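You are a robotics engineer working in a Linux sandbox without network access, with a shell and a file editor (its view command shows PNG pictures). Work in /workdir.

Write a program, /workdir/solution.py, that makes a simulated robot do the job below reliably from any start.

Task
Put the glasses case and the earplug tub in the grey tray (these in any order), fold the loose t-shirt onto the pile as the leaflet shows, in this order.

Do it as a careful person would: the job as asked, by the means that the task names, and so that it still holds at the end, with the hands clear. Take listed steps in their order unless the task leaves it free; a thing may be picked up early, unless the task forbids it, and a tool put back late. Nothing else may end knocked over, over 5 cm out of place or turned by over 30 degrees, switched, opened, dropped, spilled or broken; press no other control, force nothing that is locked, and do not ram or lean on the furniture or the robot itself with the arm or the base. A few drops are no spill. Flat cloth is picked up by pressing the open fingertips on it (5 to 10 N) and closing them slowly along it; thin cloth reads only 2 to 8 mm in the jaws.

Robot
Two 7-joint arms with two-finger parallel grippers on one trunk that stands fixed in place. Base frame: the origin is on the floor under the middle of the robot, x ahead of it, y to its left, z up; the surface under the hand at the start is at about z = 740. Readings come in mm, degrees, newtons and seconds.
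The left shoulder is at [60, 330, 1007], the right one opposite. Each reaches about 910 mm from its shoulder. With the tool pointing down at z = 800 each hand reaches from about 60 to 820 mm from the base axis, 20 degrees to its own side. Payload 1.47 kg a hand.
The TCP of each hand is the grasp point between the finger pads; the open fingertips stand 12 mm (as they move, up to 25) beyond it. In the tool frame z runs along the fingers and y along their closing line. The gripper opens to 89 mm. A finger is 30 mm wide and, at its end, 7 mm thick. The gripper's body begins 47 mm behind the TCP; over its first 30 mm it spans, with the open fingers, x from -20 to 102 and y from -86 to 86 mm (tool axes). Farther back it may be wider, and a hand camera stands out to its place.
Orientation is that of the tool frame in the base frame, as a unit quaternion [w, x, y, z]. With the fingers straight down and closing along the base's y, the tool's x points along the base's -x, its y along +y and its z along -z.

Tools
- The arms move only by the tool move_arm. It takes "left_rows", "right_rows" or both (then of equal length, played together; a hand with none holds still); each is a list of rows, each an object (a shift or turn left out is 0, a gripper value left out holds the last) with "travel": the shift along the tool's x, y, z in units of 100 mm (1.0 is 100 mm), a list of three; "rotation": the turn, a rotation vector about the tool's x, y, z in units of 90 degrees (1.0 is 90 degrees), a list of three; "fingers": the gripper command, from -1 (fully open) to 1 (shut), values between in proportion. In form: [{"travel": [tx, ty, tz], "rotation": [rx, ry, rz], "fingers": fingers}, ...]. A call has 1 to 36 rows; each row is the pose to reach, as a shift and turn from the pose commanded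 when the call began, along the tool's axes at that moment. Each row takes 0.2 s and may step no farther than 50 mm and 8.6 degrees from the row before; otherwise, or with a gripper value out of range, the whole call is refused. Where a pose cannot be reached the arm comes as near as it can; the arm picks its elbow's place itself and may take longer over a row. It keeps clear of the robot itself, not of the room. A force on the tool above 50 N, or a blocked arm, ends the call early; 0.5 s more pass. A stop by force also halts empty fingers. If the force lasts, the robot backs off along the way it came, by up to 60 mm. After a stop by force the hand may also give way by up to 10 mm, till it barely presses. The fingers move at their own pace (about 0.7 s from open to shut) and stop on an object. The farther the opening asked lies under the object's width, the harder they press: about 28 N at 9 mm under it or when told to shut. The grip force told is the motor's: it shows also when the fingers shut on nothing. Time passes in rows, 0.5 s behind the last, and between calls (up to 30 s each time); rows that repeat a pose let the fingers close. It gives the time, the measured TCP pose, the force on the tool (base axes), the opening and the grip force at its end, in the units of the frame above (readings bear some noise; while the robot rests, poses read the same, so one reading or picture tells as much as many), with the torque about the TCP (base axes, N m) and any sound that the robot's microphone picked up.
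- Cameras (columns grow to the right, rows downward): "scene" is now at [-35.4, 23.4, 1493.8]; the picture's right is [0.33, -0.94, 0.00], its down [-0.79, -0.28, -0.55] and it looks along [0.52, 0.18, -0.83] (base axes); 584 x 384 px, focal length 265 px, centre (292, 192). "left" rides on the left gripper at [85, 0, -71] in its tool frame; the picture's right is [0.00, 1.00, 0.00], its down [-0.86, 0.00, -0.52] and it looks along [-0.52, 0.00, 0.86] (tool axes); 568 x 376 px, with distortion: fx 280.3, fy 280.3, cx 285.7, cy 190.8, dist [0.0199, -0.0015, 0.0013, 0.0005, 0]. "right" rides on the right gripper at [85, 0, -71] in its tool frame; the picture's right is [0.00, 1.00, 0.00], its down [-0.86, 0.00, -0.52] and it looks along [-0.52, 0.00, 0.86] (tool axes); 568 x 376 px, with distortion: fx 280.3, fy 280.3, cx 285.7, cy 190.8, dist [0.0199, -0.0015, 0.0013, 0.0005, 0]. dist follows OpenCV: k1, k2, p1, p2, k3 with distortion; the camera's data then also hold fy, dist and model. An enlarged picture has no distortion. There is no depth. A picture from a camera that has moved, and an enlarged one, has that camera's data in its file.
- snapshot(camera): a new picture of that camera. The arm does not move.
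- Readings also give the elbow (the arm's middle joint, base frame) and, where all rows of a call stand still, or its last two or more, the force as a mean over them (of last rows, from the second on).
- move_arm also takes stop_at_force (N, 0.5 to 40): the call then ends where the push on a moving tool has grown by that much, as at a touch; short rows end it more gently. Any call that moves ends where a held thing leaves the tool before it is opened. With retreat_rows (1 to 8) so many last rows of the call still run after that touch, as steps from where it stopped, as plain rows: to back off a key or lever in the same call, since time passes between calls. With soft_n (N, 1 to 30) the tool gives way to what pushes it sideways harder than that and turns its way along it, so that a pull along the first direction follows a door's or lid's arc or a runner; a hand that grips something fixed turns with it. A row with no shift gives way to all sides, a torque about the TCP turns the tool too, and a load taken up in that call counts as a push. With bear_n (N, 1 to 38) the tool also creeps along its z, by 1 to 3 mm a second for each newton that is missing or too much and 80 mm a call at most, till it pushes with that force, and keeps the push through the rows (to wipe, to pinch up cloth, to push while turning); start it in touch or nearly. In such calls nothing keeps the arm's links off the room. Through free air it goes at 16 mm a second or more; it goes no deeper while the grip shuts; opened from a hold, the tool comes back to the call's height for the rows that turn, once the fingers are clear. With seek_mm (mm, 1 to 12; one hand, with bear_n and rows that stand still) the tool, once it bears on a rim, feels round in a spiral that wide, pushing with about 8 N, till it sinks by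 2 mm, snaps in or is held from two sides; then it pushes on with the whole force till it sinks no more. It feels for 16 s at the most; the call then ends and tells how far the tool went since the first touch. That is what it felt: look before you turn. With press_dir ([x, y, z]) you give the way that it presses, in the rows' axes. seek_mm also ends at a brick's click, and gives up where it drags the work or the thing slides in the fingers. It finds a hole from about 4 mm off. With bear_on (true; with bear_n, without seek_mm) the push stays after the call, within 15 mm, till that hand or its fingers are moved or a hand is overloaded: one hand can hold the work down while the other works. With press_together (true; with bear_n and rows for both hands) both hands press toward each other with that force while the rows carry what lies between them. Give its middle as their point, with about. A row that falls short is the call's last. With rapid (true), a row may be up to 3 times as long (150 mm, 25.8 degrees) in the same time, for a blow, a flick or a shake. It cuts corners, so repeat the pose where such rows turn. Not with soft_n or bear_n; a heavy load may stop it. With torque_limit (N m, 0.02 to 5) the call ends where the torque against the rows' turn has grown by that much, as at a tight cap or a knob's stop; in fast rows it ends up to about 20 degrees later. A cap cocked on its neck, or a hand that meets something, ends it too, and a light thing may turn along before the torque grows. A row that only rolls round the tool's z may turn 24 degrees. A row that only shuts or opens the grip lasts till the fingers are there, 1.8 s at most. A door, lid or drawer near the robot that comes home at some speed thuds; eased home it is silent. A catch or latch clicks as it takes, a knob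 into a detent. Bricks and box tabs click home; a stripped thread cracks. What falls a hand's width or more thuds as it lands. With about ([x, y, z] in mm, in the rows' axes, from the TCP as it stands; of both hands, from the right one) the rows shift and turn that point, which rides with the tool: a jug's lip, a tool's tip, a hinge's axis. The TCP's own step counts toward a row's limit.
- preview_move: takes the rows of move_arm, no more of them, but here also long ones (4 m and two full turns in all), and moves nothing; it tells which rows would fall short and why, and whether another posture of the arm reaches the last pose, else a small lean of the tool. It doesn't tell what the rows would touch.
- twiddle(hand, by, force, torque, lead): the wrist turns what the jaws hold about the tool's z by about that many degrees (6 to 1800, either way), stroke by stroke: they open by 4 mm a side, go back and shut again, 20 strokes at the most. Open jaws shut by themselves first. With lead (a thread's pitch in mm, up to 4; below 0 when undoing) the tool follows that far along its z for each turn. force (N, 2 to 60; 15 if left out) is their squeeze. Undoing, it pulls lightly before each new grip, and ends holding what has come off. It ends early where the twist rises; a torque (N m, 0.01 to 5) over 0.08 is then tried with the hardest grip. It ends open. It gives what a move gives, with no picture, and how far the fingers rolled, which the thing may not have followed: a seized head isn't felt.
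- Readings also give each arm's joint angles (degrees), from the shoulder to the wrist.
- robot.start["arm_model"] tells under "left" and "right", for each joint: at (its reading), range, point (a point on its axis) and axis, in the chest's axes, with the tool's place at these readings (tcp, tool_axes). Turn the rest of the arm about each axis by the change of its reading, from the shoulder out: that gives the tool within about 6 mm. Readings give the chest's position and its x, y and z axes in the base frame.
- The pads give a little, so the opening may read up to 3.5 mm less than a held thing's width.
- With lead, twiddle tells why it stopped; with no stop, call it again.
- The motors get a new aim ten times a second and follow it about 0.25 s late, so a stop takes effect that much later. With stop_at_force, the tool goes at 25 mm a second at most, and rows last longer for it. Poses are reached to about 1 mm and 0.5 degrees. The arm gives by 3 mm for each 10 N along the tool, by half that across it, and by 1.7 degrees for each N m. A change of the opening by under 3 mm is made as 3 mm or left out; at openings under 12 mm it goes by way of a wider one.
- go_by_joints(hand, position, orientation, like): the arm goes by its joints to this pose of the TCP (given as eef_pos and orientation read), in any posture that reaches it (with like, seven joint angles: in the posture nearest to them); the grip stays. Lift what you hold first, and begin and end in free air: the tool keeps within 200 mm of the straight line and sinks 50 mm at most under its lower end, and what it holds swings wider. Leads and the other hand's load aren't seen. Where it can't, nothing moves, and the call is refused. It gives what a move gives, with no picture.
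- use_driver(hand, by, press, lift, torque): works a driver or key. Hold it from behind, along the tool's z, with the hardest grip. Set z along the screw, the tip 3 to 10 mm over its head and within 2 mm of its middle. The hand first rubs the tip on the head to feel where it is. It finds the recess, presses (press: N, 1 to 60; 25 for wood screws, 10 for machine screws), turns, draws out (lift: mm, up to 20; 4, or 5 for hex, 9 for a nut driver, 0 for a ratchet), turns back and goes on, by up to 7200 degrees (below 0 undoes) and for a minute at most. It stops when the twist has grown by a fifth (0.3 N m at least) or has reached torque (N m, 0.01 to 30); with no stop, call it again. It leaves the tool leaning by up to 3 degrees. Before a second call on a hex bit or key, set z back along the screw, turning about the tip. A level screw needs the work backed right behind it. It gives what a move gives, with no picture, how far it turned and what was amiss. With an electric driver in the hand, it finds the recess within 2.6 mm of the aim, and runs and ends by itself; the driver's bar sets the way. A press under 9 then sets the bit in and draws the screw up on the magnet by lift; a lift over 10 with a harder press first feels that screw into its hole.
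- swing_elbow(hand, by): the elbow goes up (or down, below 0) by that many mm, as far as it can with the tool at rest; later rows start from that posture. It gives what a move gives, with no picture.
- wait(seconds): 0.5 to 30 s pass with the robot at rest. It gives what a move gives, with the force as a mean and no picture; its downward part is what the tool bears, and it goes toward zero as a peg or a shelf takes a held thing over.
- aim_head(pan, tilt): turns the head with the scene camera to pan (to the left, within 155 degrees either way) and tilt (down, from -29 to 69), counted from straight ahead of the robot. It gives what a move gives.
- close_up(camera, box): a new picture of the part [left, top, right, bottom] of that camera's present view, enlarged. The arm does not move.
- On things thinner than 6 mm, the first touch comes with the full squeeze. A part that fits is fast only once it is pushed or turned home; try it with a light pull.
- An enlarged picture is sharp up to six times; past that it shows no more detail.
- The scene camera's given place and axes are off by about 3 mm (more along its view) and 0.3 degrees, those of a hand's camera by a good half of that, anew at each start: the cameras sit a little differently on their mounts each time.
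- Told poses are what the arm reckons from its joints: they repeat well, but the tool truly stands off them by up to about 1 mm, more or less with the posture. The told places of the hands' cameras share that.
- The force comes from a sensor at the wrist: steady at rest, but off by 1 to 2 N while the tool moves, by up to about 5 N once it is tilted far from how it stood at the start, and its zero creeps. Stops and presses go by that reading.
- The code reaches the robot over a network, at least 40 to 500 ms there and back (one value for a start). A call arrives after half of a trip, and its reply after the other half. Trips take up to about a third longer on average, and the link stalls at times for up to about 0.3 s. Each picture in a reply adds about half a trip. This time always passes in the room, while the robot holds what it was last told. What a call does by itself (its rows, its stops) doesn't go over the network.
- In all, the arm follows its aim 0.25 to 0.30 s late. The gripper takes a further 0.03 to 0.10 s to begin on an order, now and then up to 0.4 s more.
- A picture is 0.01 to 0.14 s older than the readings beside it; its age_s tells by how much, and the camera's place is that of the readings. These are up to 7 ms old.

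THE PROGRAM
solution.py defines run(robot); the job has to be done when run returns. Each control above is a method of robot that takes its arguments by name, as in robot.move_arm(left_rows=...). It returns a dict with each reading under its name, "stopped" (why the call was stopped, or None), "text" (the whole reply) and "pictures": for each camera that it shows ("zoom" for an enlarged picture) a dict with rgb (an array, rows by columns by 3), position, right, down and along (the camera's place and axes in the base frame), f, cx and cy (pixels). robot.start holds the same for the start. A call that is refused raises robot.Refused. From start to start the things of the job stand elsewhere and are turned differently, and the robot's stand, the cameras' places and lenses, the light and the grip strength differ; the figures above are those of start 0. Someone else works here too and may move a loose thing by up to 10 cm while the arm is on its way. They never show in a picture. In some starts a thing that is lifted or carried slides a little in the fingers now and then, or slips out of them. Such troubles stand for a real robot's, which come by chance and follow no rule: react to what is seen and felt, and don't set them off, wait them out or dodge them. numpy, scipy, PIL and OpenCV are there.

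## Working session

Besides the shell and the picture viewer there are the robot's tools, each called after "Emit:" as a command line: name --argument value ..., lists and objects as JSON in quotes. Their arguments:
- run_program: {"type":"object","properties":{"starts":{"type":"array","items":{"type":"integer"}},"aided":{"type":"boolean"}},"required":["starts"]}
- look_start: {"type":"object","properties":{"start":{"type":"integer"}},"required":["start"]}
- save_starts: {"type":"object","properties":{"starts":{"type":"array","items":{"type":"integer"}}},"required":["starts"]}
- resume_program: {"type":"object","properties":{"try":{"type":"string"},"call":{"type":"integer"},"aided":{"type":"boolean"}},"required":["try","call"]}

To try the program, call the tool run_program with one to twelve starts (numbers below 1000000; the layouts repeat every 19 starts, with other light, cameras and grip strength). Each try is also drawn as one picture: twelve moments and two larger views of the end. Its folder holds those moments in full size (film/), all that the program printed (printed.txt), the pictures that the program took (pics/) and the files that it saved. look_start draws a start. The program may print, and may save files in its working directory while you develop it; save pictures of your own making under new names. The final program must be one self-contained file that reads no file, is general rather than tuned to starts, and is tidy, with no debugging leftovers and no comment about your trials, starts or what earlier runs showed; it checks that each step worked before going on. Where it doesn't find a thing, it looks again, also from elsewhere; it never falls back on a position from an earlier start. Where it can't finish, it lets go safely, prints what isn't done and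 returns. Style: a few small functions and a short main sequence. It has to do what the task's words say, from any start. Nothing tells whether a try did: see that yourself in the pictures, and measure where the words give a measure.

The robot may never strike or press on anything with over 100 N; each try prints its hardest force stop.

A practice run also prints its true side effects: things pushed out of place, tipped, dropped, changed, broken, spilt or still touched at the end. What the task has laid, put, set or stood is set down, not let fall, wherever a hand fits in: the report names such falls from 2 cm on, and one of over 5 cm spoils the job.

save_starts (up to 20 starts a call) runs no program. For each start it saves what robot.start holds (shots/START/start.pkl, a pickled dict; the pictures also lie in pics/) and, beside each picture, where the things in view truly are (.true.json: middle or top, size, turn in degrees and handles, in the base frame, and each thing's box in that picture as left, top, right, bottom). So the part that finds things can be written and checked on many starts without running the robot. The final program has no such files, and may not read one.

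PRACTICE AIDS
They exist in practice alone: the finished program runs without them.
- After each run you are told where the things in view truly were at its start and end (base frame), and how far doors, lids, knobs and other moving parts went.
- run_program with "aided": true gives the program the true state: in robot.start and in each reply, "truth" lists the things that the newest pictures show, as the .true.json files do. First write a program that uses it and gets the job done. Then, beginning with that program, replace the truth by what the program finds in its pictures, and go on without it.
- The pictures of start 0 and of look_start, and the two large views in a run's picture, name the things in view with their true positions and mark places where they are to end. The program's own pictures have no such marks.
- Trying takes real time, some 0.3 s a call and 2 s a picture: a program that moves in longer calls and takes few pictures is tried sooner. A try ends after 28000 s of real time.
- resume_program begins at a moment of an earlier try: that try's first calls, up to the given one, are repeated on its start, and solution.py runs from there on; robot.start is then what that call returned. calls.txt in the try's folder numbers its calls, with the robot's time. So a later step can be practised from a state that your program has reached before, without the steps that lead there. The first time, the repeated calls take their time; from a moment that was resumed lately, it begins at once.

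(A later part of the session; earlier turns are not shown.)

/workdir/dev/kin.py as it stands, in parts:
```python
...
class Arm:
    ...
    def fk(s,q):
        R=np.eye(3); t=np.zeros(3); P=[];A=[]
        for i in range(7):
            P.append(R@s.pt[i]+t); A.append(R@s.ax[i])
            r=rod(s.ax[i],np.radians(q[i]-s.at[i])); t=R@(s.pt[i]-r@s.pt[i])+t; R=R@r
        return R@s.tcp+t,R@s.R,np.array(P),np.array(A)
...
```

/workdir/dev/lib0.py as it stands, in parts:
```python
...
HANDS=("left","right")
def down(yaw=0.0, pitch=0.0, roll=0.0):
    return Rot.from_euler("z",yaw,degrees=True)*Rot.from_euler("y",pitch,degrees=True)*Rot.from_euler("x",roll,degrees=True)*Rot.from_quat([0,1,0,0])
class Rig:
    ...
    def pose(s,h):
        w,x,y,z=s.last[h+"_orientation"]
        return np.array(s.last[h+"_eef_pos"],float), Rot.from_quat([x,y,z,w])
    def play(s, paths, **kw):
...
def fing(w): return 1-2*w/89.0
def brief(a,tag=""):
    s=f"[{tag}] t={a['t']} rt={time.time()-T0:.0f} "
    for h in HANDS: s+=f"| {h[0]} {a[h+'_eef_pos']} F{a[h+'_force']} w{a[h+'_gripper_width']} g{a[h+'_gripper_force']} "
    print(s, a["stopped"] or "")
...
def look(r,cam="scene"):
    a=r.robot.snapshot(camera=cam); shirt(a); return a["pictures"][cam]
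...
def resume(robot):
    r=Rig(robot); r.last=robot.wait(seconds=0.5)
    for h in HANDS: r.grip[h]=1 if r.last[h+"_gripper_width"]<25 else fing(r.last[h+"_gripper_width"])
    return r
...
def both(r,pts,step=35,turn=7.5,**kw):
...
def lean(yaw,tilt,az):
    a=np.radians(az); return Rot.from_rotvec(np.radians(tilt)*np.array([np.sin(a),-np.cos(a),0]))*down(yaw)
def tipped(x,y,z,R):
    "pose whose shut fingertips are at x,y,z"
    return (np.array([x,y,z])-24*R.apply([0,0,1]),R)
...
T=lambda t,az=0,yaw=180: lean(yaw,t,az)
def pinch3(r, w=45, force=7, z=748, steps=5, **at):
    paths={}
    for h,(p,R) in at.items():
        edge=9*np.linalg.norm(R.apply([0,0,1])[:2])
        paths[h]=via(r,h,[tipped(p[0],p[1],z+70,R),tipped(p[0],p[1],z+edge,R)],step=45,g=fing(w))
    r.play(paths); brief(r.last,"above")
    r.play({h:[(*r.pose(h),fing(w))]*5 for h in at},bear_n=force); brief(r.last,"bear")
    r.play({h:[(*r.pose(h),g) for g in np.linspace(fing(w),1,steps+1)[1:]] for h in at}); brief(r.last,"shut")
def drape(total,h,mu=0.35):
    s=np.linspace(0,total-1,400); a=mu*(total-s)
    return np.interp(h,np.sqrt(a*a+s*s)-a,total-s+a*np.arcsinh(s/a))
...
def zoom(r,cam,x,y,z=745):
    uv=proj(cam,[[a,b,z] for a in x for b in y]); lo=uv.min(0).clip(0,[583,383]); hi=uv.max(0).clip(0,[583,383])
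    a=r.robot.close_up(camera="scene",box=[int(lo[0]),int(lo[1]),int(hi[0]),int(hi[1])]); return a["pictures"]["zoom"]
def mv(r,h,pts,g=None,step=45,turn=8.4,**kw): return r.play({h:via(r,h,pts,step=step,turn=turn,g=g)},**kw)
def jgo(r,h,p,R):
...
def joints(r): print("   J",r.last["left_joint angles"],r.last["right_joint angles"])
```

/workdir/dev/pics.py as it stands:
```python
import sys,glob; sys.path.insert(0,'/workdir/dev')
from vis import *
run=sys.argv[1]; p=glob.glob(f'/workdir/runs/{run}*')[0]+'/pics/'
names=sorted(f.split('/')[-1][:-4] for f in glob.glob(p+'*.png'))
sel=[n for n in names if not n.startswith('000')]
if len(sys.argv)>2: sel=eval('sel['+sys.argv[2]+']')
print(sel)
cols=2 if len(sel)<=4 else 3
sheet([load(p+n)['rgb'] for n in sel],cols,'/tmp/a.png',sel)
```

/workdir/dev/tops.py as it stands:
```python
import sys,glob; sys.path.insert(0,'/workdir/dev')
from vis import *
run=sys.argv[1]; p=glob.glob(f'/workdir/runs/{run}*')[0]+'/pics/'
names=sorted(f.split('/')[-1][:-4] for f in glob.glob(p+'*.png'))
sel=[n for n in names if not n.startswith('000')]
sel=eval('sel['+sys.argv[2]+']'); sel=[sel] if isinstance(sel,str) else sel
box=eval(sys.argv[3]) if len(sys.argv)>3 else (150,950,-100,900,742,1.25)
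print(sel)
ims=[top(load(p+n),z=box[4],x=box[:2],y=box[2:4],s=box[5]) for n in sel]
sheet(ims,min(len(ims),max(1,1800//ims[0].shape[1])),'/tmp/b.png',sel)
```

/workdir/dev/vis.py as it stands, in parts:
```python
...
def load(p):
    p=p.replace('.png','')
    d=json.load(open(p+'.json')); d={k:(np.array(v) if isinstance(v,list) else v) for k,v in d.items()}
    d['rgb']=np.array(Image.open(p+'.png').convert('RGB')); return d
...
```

View /tmp/a.png

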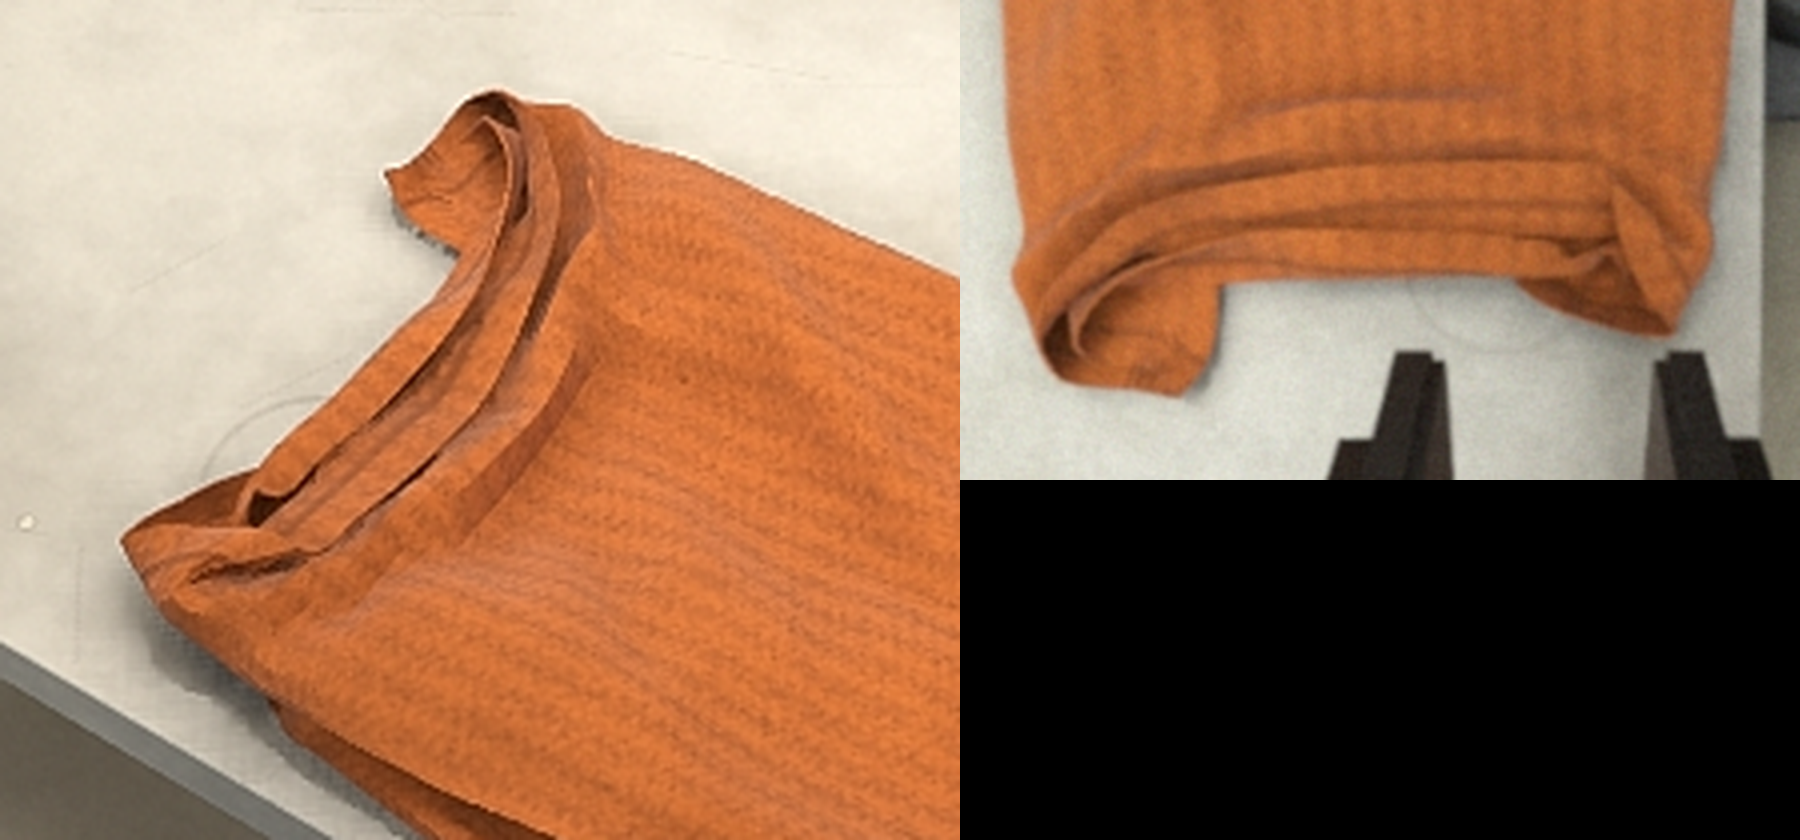

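```bash
cd /workdir; python3 dev/tops.py 019 -3 "(200,650,-50,480,750,1.0)"
```

```text
['168_zoom']
```

View /tmp/b.png

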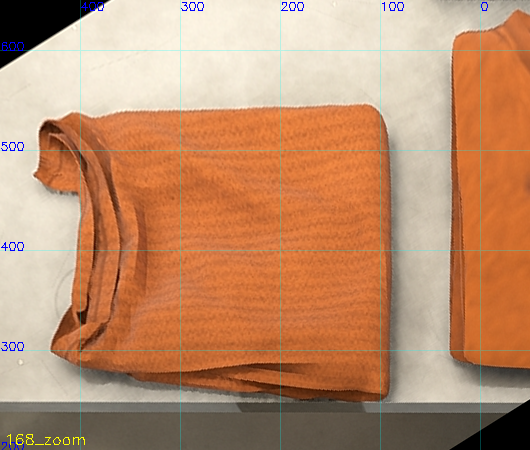

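```bash
cd /workdir; cat dev/lib0.py > solution.py; cat >> solution.py <<'E'
def run(robot):
    r=resume(robot); brief(r.last)
    both(r,[[([515,105,900],down(180)),([285,105,900],down(-180))]],step=48,turn=8.4)
    pinch3(r,z=756,w=50,steps=4,left=([515,108],down(180)),right=([285,108],down(-180)))
    look(r,"left"); look(r,"right")
    def pair(x,y,z,a,t=0):
        d=115*np.array([np.cos(np.radians(a)),np.sin(np.radians(a))])
        return [tipped(x+d[0],y+d[1],z,T(t,0,180+a)),tipped(x-d[0],y-d[1],z,T(t,0,-180+a))]
    both(r,[pair(400,120,850,0),pair(400,200,1020,0),pair(420,220,1170,0),pair(480,50,1180,45,10),pair(600,-114,1180,90,25),pair(660,-114,1170,90,35)],step=40); brief(r.last)
    robot.aim_head(pan=0,tilt=48); look(r)
    pts=[pair(272+350-drape(350,h),-114,780+h,90,35+20*(1-h/350)) for h in (340,280,200,120,60)]+[pair(272,-114,797,90,55)]
    both(r,pts,step=35); brief(r.last); joints(r)
    look(r); look(r,"left"); look(r,"right")
    r.play({h:[(*r.pose(h),fing(30))] for h in HANDS}); brief(r.last)
    both(r,[pair(225,-114,830,90,55),[([300,450,1000],down(200)),([300,-550,1000],down(-150))]],step=48); brief(r.last)
    cam=look(r); zoom(r,cam,(230,700),(-300,70),790)
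E
```

```text
(no output)
```

Emit:
resume_program --try "019_start0" --call 128 --aided true

```text
start 0: the program crashed; ended at 236 s after 8 calls; force stops 0; side effects: work tee is still touched; picture: runs/020_start0/film.png
truly, at the start (base frame, mm): glasses case middle [378.0, -100.0, 799.0], turned -78.0 degrees; grey tray inside top [718.0, -80.0, 744.0], turned -90.0 degrees; earplug tub middle [488.0, -80.0, 796.0], turned -90.0 degrees; orange work t-shirt middle [486.0, 316.0, 761.0], its own corners (two of the hem, then the upper outer ends) [[383.0, 340.0, 761.0], [433.0, 302.0, 759.0], [383.0, 331.0, 741.0], [348.0, 510.0, 741.0]], the middle of its top edge [558.0, 447.0, 741.0], 25% lying open; folded work t-shirt middle [452.0, -114.0, 769.0], turned -89.0 degrees; folded work t-shirt middle [469.0, -109.0, 749.0], turned -91.0 degrees
truly, at the end (base frame, mm): glasses case middle [720.0, -120.0, 764.0], turned -90.0 degrees; grey tray inside top [718.0, -80.0, 744.0], turned -90.0 degrees; earplug tub middle [717.0, 1.0, 761.0], turned 0.0 degrees; orange work t-shirt middle [405.0, 222.0, 983.0], its own corners (two of the hem, then the upper outer ends) [[552.0, 267.0, 805.0], [352.0, 240.0, 801.0], [438.0, 204.0, 950.0], [407.0, 226.0, 920.0]], the middle of its top edge [415.0, 205.0, 811.0], 8% lying open
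 g28.1  
   shirt {'top_z': 784.0, 'own_corners': [[498.0, 430.0, 742.0], [374.0, 376.0, 749.0], [434.0, 228.0, 745.0], [356.0, 238.0, 766.0]], 'lies_open': 0.26, 'neck': [396.0, 384.0, 742.0]}
   shirt {'top_z': 784.0, 'own_corners': [[498.0, 430.0, 742.0], [374.0, 376.0, 749.0], [434.0, 228.0, 745.0], [356.0, 238.0, 766.0]], 'lies_open': 0.26, 'neck': [396.0, 384.0, 742.0]}
   NOTE ['right hand out of reach, approached as far as the arm can: row 11 (row 11: the arm is stretched; short by 9.0 mm and 0.0 degrees)']
t: 235.9
left_eef_pos: [530.1, 214.0, 1152.0]
left_orientation: [-0.003, 1.0, 0.001, -0.002]
left_force: [-0.4, -0.5, -0.6]
left_wrist_torque: [0.09, -0.04, 0.0]
left_gripper_width: 7.7
left_gripper_force: 11.8
left_joint angles: [-53.5, 15.9, 81.4, 80.8, -16.1, 96.9, 25.8]
left_elbow: [154.2, 369.9, 1287.0]
right_eef_pos: [300.7, 216.5, 1142.0]
right_orientation: [0.005, 1.0, -0.003, -0.003]
right_force: [-0.3, 0.4, -1.0]
right_wrist_torque: [-0.06, -0.05, -0.02]
right_gripper_width: 8.3
right_gripper_force: 25.9
right_joint angles: [63.1, 44.7, 13.7, 21.6, -10.4, 114.9, 68.9]
right_elbow: [159.1, -108.1, 1180.0]
right hand out of reach, approached as far as the arm can: row 11 (row 11: the arm is stretched; short by 9.0 mm and 0.0 degrees)
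left joints allow a turn about the tool's z of: [230.0, -30.0]
right joints allow a turn about the tool's z of: [110.0, -250.0]
chest position: [0.1, 0.2, 1007.1]
chest axes: [[1.0, 0.0, 0.0], [0.0, 1.0, -0.0001], [0.0, 0.0001, 1.0]]
head pan, tilt: [32.1, 51.9]
Traceback (most recent call last):
  File "solution.py", line 135, in run
    both(r,[pair(400,120,850,0),pair(400,200,1020,0),pair(420,220,1170,0),pair(480,50,1180,45,10),pair(600,-114,1180,90,25),pair(660,-114,1170,90,35)],step=40); brief(r.last)
    ~~~~^^^^^^^^^^^^^^^^^^^^^^^^^^^^^^^^^^^^^^^^^^^^^^^^^^^^^^^^^^^^^^^^^^^^^^^^^^^^^^^^^^^^^^^^^^^^^^^^^^^^^^^^^^^^^^^^^^^^^^^^^^^^^^^^^^^^^^^^^^^^^^^^^^^^^^^
  File "solution.py", line 81, in both
    return r.play(out,**kw)
           ~~~~~~^^^^^^^^^^
  File "solution.py", line 27, in play
    if "out of reach" in s.last["text"]: print(s.last["text"]); raise RuntimeError('reach')
                                                                ^^^^^^^^^^^^^^^^^^^^^^^^^^^
RuntimeError: reach
```

```bash
cd /workdir; tail -7 runs/020_start0/calls.txt; python3 dev/pics.py 020 "-8:"
```

```text
130 219.3 s move_arm
131 221.7 s move_arm
132 223.5 s move_arm
133 231.1 s move_arm
134 231.3 s snapshot
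135 231.6 s snapshot
136 235.9 s move_arm
['170_zoom', '178_left', '179_right']
```

View /tmp/a.png

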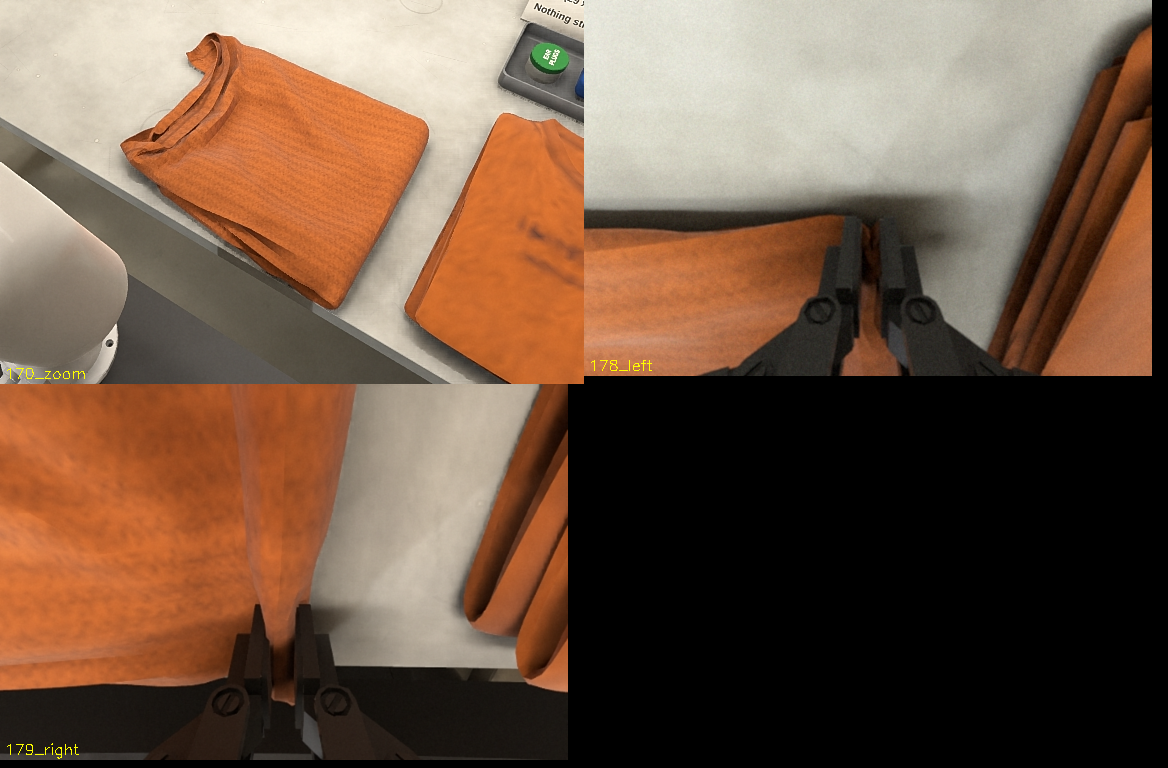

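```bash
cd /workdir; sed -i 's/if "out of reach" in s.last\["text"\]: print(s.last\["text"\]); raise/if "out of reach" in s.last["text"]: joints(s); raise/' dev/lib0.py; cat dev/lib0.py > solution.py; cat >> solution.py <<'E'
def run(robot):
    r=resume(robot); brief(r.last)
    def pair(x,y,z,a,t=0):
        d=115*np.array([np.cos(np.radians(a)),np.sin(np.radians(a))])
        return [tipped(x+d[0],y+d[1],z,T(t,0,180+a)),tipped(x-d[0],y-d[1],z,T(t,0,-180+a))]
    both(r,[pair(420,120,1160,10,15),pair(460,20,1170,45,25),pair(560,-114,1180,90,45),pair(660,-114,1170,90,55)],step=40); brief(r.last); joints(r)
    robot.aim_head(pan=0,tilt=48); look(r)
    pts=[pair(272+350-drape(350,h),-114,780+h,90,55) for h in (340,280,200,120,60)]+[pair(272,-114,797,90,55)]
    both(r,pts,step=35); brief(r.last); joints(r)
    look(r); look(r,"left"); look(r,"right")
    r.play({h:[(*r.pose(h),fing(30))] for h in HANDS}); brief(r.last)
    both(r,[pair(235,-114,830,90,55),[([300,150,1000],down(240)),([300,-550,1000],down(-150))],[([300,550,1000],down(200)),([300,-550,1000],down(-150))]],step=48); brief(r.last)
    cam=look(r); zoom(r,cam,(230,700),(-300,70),790)
E
```

```text
(no output)
```

Emit:
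resume_program --try "020_start0" --call 136 --aided true

```text
start 0: the program crashed; ended at 249 s after 5 calls; force stops 0; side effects: work tee is still touched; picture: runs/021_start0/film.png
truly, at the start (base frame, mm): glasses case middle [378.0, -100.0, 799.0], turned -78.0 degrees; grey tray inside top [718.0, -80.0, 744.0], turned -90.0 degrees; earplug tub middle [488.0, -80.0, 796.0], turned -90.0 degrees; orange work t-shirt middle [486.0, 316.0, 761.0], its own corners (two of the hem, then the upper outer ends) [[383.0, 340.0, 761.0], [433.0, 302.0, 759.0], [383.0, 331.0, 741.0], [348.0, 510.0, 741.0]], the middle of its top edge [558.0, 447.0, 741.0], 25% lying open; folded work t-shirt middle [452.0, -114.0, 769.0], turned -89.0 degrees; folded work t-shirt middle [469.0, -109.0, 749.0], turned -91.0 degrees
truly, at the end (base frame, mm): glasses case middle [720.0, -120.0, 764.0], turned -90.0 degrees; grey tray inside top [718.0, -80.0, 744.0], turned -90.0 degrees; earplug tub middle [717.0, 1.0, 761.0], turned 0.0 degrees; orange work t-shirt middle [444.0, -128.0, 840.0], its own corners (two of the hem, then the upper outer ends) [[565.0, 29.0, 758.0], [569.0, -201.0, 782.0], [459.0, -133.0, 788.0], [474.0, -98.0, 784.0]], the middle of its top edge [599.0, -137.0, 781.0], 22% lying open; folded work t-shirt middle [452.0, -114.0, 769.0], turned -89.0 degrees; folded work t-shirt middle [469.0, -109.0, 749.0], turned -91.0 degrees; grey tray middle [718.0, -80.0, 755.0], turned -90.0 degrees
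[] t=237.1 rt=140 | l [530.0, 214.0, 1152.5] F[-0.1, -0.3, -0.7] w7.7 g12.1 | r [300.9, 216.3, 1141.5] F[0.2, 0.3, -0.7] w8.3 g25.4  
[] t=241.8 rt=172 | l [638.9, -0.1, 1185.1] F[-0.8, 0.3, -1.4] w6.1 g8.6 | r [642.0, -229.0, 1185.7] F[-2.4, -1.2, -2.2] w8.3 g24.8  
   J [-99.6, -11.0, 130.6, 94.8, -35.7, 35.5, 146.6] [47.1, -12.4, -33.9, 116.7, -41.0, 23.7, -49.3]
   shirt {'top_z': 1186.0, 'own_corners': [[651.0, 36.0, 839.0], [665.0, -196.0, 849.0], [675.0, -135.0, 986.0], [663.0, -98.0, 947.0]], 'lies_open': 0.09, 'neck': [702.0, -134.0, 867.0]}
   NOTE ['right hand out of reach, approached as far as the arm can: row 13 (row 13: joint 4 at its end (1 is at the shoulder); short by 15.0 mm and 0.0 degrees)']
   J [-15.5, -68.8, 84.5, 150.9, 43.0, 23.1, 128.1] [51.0, -72.8, -28.1, 181.0, -87.3, 48.4, -6.4]
Traceback (most recent call last):
  File "solution.py", line 135, in run
    both(r,pts,step=35); brief(r.last); joints(r)
    ~~~~^^^^^^^^^^^^^^^
  File "solution.py", line 81, in both
    return r.play(out,**kw)
           ~~~~~~^^^^^^^^^^
  File "solution.py", line 27, in play
    if "out of reach" in s.last["text"]: joints(s); raise RuntimeError('reach')
                                                    ^^^^^^^^^^^^^^^^^^^^^^^^^^^
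RuntimeError: reach
```

```bash
cd /workdir; tail -7 runs/021_start0/calls.txt; python3 dev/pics.py 021 "-6:"
```

```text
135 231.6 s snapshot
136 235.9 s move_arm
137 237.1 s wait
138 241.8 s move_arm
139 243.4 s aim_head
140 243.6 s snapshot
141 248.5 s move_arm
['186_scene']
```

View /tmp/a.png

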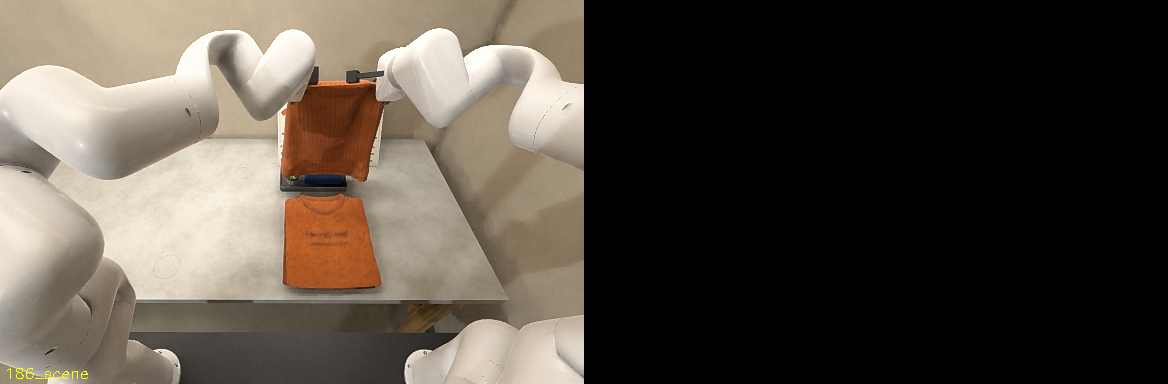

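```bash
cd /workdir; cat dev/lib0.py > solution.py; cat >> solution.py <<'E'
def run(robot):
    r=resume(robot); brief(r.last)
    def pair(x,y,z,a,t=0):
        d=115*np.array([np.cos(np.radians(a)),np.sin(np.radians(a))])
        return [tipped(x+d[0],y+d[1],z,T(t,0,180+a)),tipped(x-d[0],y-d[1],z,T(t,0,-180+a))]
    pts=[pair(272+350-drape(350,h),-114,780+h,90,15+40*h/350) for h in (340,280,200,120,60)]+[pair(272,-114,795,90,15)]
    both(r,pts,step=35); brief(r.last); joints(r)
    look(r); look(r,"left"); look(r,"right")
    r.play({h:[(*r.pose(h),fing(30))] for h in HANDS}); brief(r.last)
    both(r,[pair(268,-114,860,90,10),[([300,150,1000],down(240)),([300,-550,1000],down(-150))],[([300,550,1000],down(200)),([300,-550,1000],down(-150))]],step=48); brief(r.last)
    cam=look(r); zoom(r,cam,(230,700),(-300,70),790)
E
```

```text
(no output)
```

Emit:
resume_program --try "021_start0" --call 140 --aided true

```text
start 0: the program ran to its end; ended at 258 s after 9 calls; force stops 0; side effects: none; picture: runs/022_start0/film.png
truly, at the start (base frame, mm): glasses case middle [378.0, -100.0, 799.0], turned -78.0 degrees; grey tray inside top [718.0, -80.0, 744.0], turned -90.0 degrees; earplug tub middle [488.0, -80.0, 796.0], turned -90.0 degrees; orange work t-shirt middle [486.0, 316.0, 761.0], its own corners (two of the hem, then the upper outer ends) [[383.0, 340.0, 761.0], [433.0, 302.0, 759.0], [383.0, 331.0, 741.0], [348.0, 510.0, 741.0]], the middle of its top edge [558.0, 447.0, 741.0], 25% lying open; folded work t-shirt middle [452.0, -114.0, 769.0], turned -89.0 degrees; folded work t-shirt middle [469.0, -109.0, 749.0], turned -91.0 degrees
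truly, at the end (base frame, mm): glasses case middle [720.0, -120.0, 764.0], turned -90.0 degrees; grey tray inside top [718.0, -80.0, 744.0], turned -90.0 degrees; earplug tub middle [717.0, 1.0, 761.0], turned 0.0 degrees; orange work t-shirt middle [400.0, -129.0, 793.0], its own corners (two of the hem, then the upper outer ends) [[562.0, 35.0, 762.0], [559.0, -188.0, 781.0], [447.0, -127.0, 787.0], [470.0, -101.0, 784.0]], the middle of its top edge [574.0, -142.0, 781.0], 30% lying open; folded work t-shirt middle [451.0, -114.0, 769.0], turned -89.0 degrees; folded work t-shirt middle [469.0, -109.0, 749.0], turned -91.0 degrees
[] t=244.9 rt=81 | l [639.8, 0.5, 1184.6] F[-0.5, 0.8, -2.2] w6.1 g8.9 | r [641.8, -228.6, 1185.1] F[-2.5, -1.4, -2.5] w8.3 g25.2  
[] t=251.8 rt=119 | l [266.4, -0.5, 818.1] F[1.0, 0.3, 2.9] w4.5 g27.5 | r [267.2, -229.1, 819.1] F[0.5, -0.5, 5.3] w9.0 g25.7  
   J [-19.3, -26.8, 88.1, 150.4, 27.7, 27.2, 135.8] [71.1, -74.8, -61.1, 180.9, -77.0, 69.9, -13.3]
   shirt {'top_z': 825.0, 'own_corners': [[562.0, 34.0, 762.0], [559.0, -188.0, 781.0], [446.0, -127.0, 787.0], [470.0, -101.0, 785.0]], 'lies_open': 0.29, 'neck': [573.0, -142.0, 781.0]}
   shirt {'top_z': 825.0, 'own_corners': [[562.0, 34.0, 762.0], [559.0, -188.0, 781.0], [446.0, -127.0, 787.0], [470.0, -101.0, 785.0]], 'lies_open': 0.29, 'neck': [573.0, -142.0, 781.0]}
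   shirt {'top_z': 825.0, 'own_corners': [[562.0, 34.0, 762.0], [559.0, -188.0, 781.0], [446.0, -127.0, 787.0], [470.0, -101.0, 785.0]], 'lies_open': 0.29, 'neck': [573.0, -142.0, 781.0]}
[] t=254.4 rt=140 | l [266.5, 0.7, 818.0] F[-0.4, 0.1, 0.0] w29.4 g0.0 | r [267.1, -229.1, 819.2] F[-1.1, -0.3, -0.4] w29.4 g0.0  
   NOTE ['the right forearm leant on something, up to 34 N', 'stops so far: 1', 'stopped in row 13 (right hand): the arm was blocked (forearm on something outside); the commanded pose is now the measured one']
STOPPED stopped in row 13 (right hand): the arm was blocked (forearm on something outside); the commanded pose is now the measured one
[] t=257.5 rt=150 | l [297.7, 142.7, 994.4] F[0.0, -0.1, -0.1] w29.4 g0.1 | r [298.0, -532.5, 992.9] F[0.2, 0.1, -0.3] w29.4 g0.0  stopped in row 13 (right hand): the arm was blocked (forearm on something outside); the commanded pose is now the measured one
   shirt {'top_z': 825.0, 'own_corners': [[562.0, 35.0, 762.0], [559.0, -188.0, 781.0], [447.0, -127.0, 787.0], [470.0, -101.0, 784.0]], 'lies_open': 0.3, 'neck': [574.0, -142.0, 781.0]}
```

```bash
cd /workdir; tail -7 runs/022_start0/calls.txt; python3 dev/pics.py 022 "-5:"
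```

```text
143 251.9 s snapshot
144 252.2 s snapshot
145 252.5 s snapshot
146 254.4 s move_arm
147 257.5 s move_arm
148 257.6 s snapshot
149 258.0 s close_up
['189_scene', '190_left', '191_right', '194_scene', '195_zoom']
```

View /tmp/a.png

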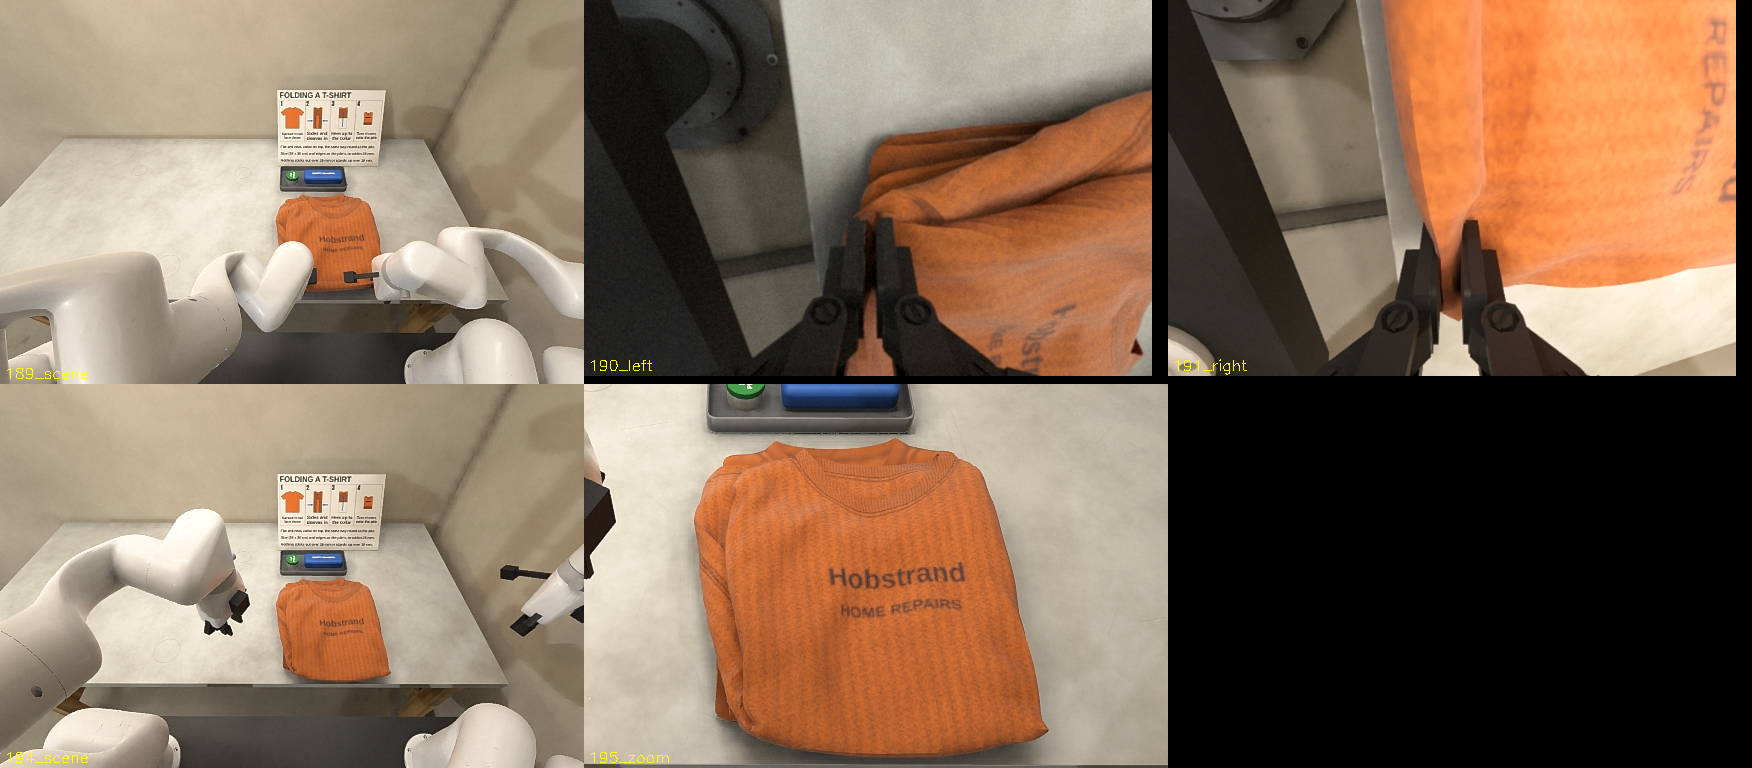

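```bash
cd /workdir; cat dev/lib0.py > solution.py; cat >> solution.py <<'E'
def run(robot):
    r=resume(robot); brief(r.last); joints(r)
    V=Rot.from_euler("z",-15,degrees=True)*lean(270,70,-90)
    mv(r,"left",[([400,250,950],down(200))])
    mv(r,"left",[([400,200,900],lean(150,30,-90)),([400,170,850],lean(100,58,-90))]); joints(r)
    look(r,"left")
    mv(r,"left",[([400,100,950],down(180))])
    for y in (-20,-80,-140,-200):
        mv(r,"left",[([280,y,870],down(180))],g=fing(50))
        mv(r,"left",[([280,y,825],down(180))])
        r.play({"left":[(*r.pose("left"),fing(50))]*5},bear_n=20); brief(r.last,"press")
        mv(r,"left",[([280,y,870],down(180))])
    look(r)
    mv(r,"left",[([400,250,950],down(180)),([400,200,900],lean(150,30,-90)),([400,170,850],lean(100,58,-90))]); joints(r)
    look(r,"left")
E
```

```text
(no output)
```

Emit:
resume_program --try "022_start0" --call 149 --aided true

```text
start 0: the program ran to its end; ended at 297 s after 24 calls; force stops 0; side effects: none; picture: runs/023_start0/film.png
truly, at the start (base frame, mm): glasses case middle [378.0, -100.0, 799.0], turned -78.0 degrees; grey tray inside top [718.0, -80.0, 744.0], turned -90.0 degrees; earplug tub middle [488.0, -80.0, 796.0], turned -90.0 degrees; orange work t-shirt middle [486.0, 316.0, 761.0], its own corners (two of the hem, then the upper outer ends) [[383.0, 340.0, 761.0], [433.0, 302.0, 759.0], [383.0, 331.0, 741.0], [348.0, 510.0, 741.0]], the middle of its top edge [558.0, 447.0, 741.0], 25% lying open; folded work t-shirt middle [452.0, -114.0, 769.0], turned -89.0 degrees; folded work t-shirt middle [469.0, -109.0, 749.0], turned -91.0 degrees
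truly, at the end (base frame, mm): glasses case middle [720.0, -120.0, 764.0], turned -90.0 degrees; grey tray inside top [718.0, -80.0, 744.0], turned -90.0 degrees; earplug tub middle [717.0, 1.0, 761.0], turned 0.0 degrees; orange work t-shirt middle [400.0, -129.0, 792.0], its own corners (two of the hem, then the upper outer ends) [[563.0, 35.0, 762.0], [559.0, -188.0, 781.0], [447.0, -127.0, 786.0], [470.0, -101.0, 784.0]], the middle of its top edge [574.0, -142.0, 781.0], 30% lying open; folded work t-shirt middle [452.0, -114.0, 769.0], turned -89.0 degrees; folded work t-shirt middle [469.0, -109.0, 749.0], turned -91.0 degrees; grey tray middle [718.0, -80.0, 755.0], turned -90.0 degrees
   NOTE ['the right forearm leant on something, up to 14 N', 'stops so far: 1']
   NOTE ['the right forearm leant on something, up to 13 N', 'stops so far: 1']
[press] t=279.4 rt=228 | l [280.7, -81.3, 807.4] F[-2.9, 3.4, 15.8] w51.2 g4.2 | r [297.5, -532.2, 992.4] F[0.1, 0.3, -0.4] w29.4 g0.0  
   NOTE ['the right forearm leant on something, up to 18 N', 'stops so far: 1', 'stopped in row 2 (left hand): the held thing left the tool; the commanded pose is now the measured one']
STOPPED stopped in row 2 (left hand): the held thing left the tool; the commanded pose is now the measured one
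   NOTE ['the right forearm leant on something, up to 14 N', 'stops so far: 1']
   NOTE ['the right forearm leant on something, up to 15 N', 'stops so far: 1']
   NOTE ['the right forearm leant on something, up to 13 N', 'stops so far: 1']
[press] t=284.6 rt=247 | l [279.9, -141.7, 805.0] F[-1.1, 4.4, 16.9] w51.5 g5.6 | r [297.6, -532.1, 992.5] F[-0.1, 0.3, -0.2] w29.4 g0.2  
   NOTE ['the right forearm leant on something, up to 17 N', 'stops so far: 1', 'stopped in row 2 (left hand): the held thing left the tool; the commanded pose is now the measured one']
STOPPED stopped in row 2 (left hand): the held thing left the tool; the commanded pose is now the measured one
   NOTE ['the right forearm leant on something, up to 14 N', 'stops so far: 1']
   NOTE ['the right forearm leant on something, up to 15 N', 'stops so far: 1']
   NOTE ['the right forearm leant on something, up to 13 N', 'stops so far: 1']
[press] t=289.7 rt=272 | l [280.2, -205.3, 808.6] F[-0.6, -2.1, 11.3] w51.5 g4.1 | r [297.6, -532.1, 992.4] F[0.0, 0.6, -0.1] w29.4 g0.0  
   NOTE ['the right forearm leant on something, up to 16 N', 'stops so far: 1', 'stopped in row 2 (left hand): the held thing left the tool; the commanded pose is now the measured one']
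STOPPED stopped in row 2 (left hand): the held thing left the tool; the commanded pose is now the measured one
   shirt {'top_z': 825.0, 'own_corners': [[563.0, 35.0, 762.0], [559.0, -188.0, 781.0], [447.0, -127.0, 786.0], [470.0, -101.0, 784.0]], 'lies_open': 0.3, 'neck': [574.0, -142.0, 781.0]}
   NOTE ['the right forearm leant on something, up to 23 N', 'stops so far: 1']
   J [25.2, 3.2, -28.3, 148.2, 71.7, 65.1, -137.9] [49.6, -80.7, -50.9, 136.2, -53.9, 108.2, -18.5]
   shirt {'top_z': 825.0, 'own_corners': [[563.0, 35.0, 762.0], [559.0, -188.0, 781.0], [447.0, -127.0, 786.0], [470.0, -101.0, 784.0]], 'lies_open': 0.3, 'neck': [574.0, -142.0, 781.0]}
```

```bash
cd /workdir; tail -2 runs/023_start0/calls.txt; python3 dev/pics.py 023 "-3:"
```

```text
172 296.8 s move_arm
173 297.0 s snapshot
['202_left', '222_scene', '224_left']
```

View /tmp/a.png

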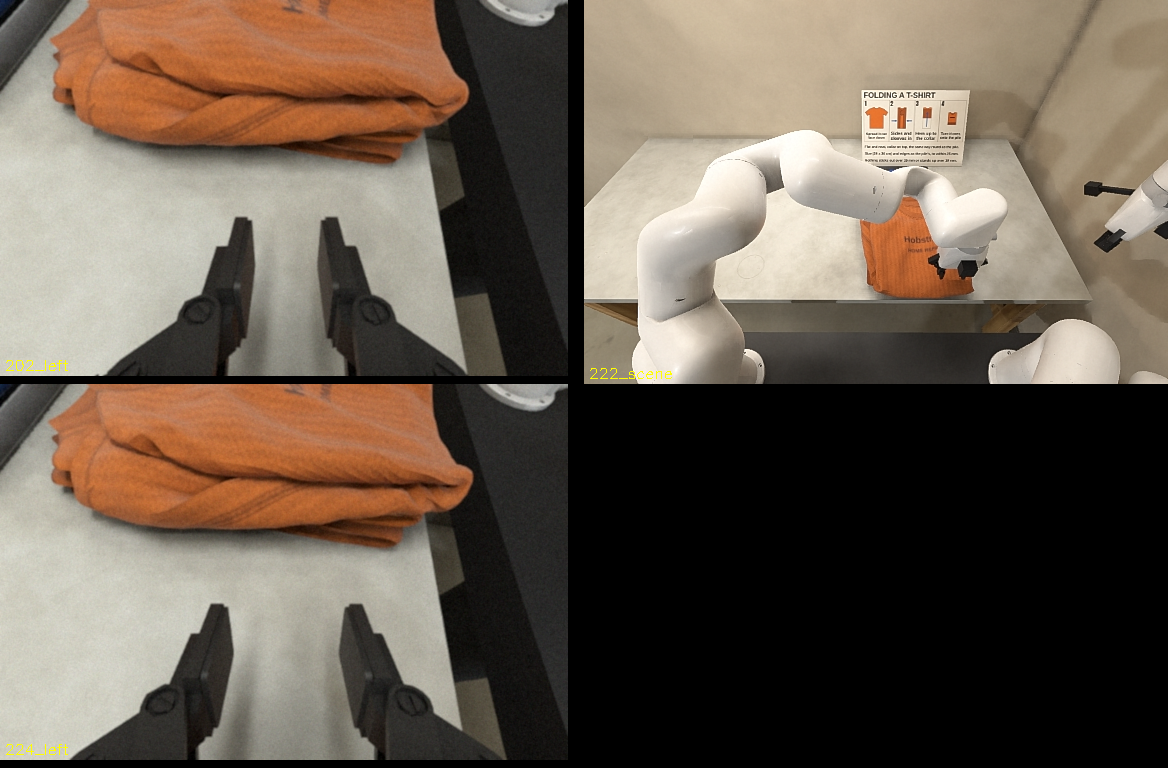

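```bash
cd /workdir; python3 - <<'E'
import sys; sys.path.insert(0,'dev')
from kin import *; from vis import *
a=Arm('right'); x,R,P,A=a.fk([49.6,-80.7,-50.9,136.2,-53.9,108.2,-18.5]); print(P.round(),x.round())
c=load('runs/022_start0/pics/194_scene')
def hit(u,v,z):
    d=c['along']+c['right']*(u-c['cx'])/c['f']+c['down']*(v-c['cy'])/c['f']; return (c['position']+d*(z-c['position'][2])/d[2]).round()
print(hit(508,302,740),hit(426,139,740),hit(37,139,740))
for q in ([0,-60,0,170,0,60,0],[0,-75,0,181,0,60,0],[0,50,0,20,0,60,0],[0,50,0,30,0,60,0]):
    x,R,P,A=a.fk(q); print(q,np.linalg.norm(P[4]-P[0]).round())
E
cat dev/lib0.py > solution.py; cat >> solution.py <<'E'
def run(robot):
    r=Rig(robot); out={}
    jgo(r,"right",[450,-250,1050],down(-170)); jgo(r,"left",[450,400,1050],down(190))
    both(r,[[([280,700,1080],down(220)),([280,-480,1150],down(-200))]],step=48); joints(r)
    robot.aim_head(pan=15,tilt=52)
    a=robot.snapshot(camera="scene"); cam=a["pictures"]["scene"]; out["scene"]=cam; out["truth"]=a["truth"]
    t=a["truth"]; t=t["things"] if isinstance(t,dict) else t
    d={}
    for x in t: d.setdefault(x["name"],x)
    px,py=d["glasses case"]["centre"][0]+74,d["glasses case"]["centre"][1]-14
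    out["pile"]=zoom(r,cam,(px-230,px+370),(py-220,py+220),770)
    out["heap"]=zoom(r,cam,(px-230,px+300),(py+130,py+850),750)
    for n,o in (("glasses case",0),("earplug tub",0)):
        c=d[n]["centre"]; mv(r,"right",[([c[0]-10,c[1]+10,930],down(-90))]); out[n]=robot.snapshot(camera="right")["pictures"]["right"]
    pickle.dump(out,open("views.pkl","wb"))
E
```

```text
[[  60. -330. 1007.]
 [  60. -330. 1007.]
 [-127. -550. 1054.]
 [ -93. -572. 1087.]
 [ 223. -552. 1238.]
 [ 223. -552. 1238.]
 [ 297. -532. 1141.]] [ 297. -532.  991.]
[ 247. -610.  740.] [1003. -632.  740.] [ 999. 1207.  740.]
[0, -60, 0, 170, 0, 60, 0] 191.0
[0, -75, 0, 181, 0, 60, 0] 134.0
[0, 50, 0, 20, 0, 60, 0] 649.0
[0, 50, 0, 30, 0, 60, 0] 648.0
```

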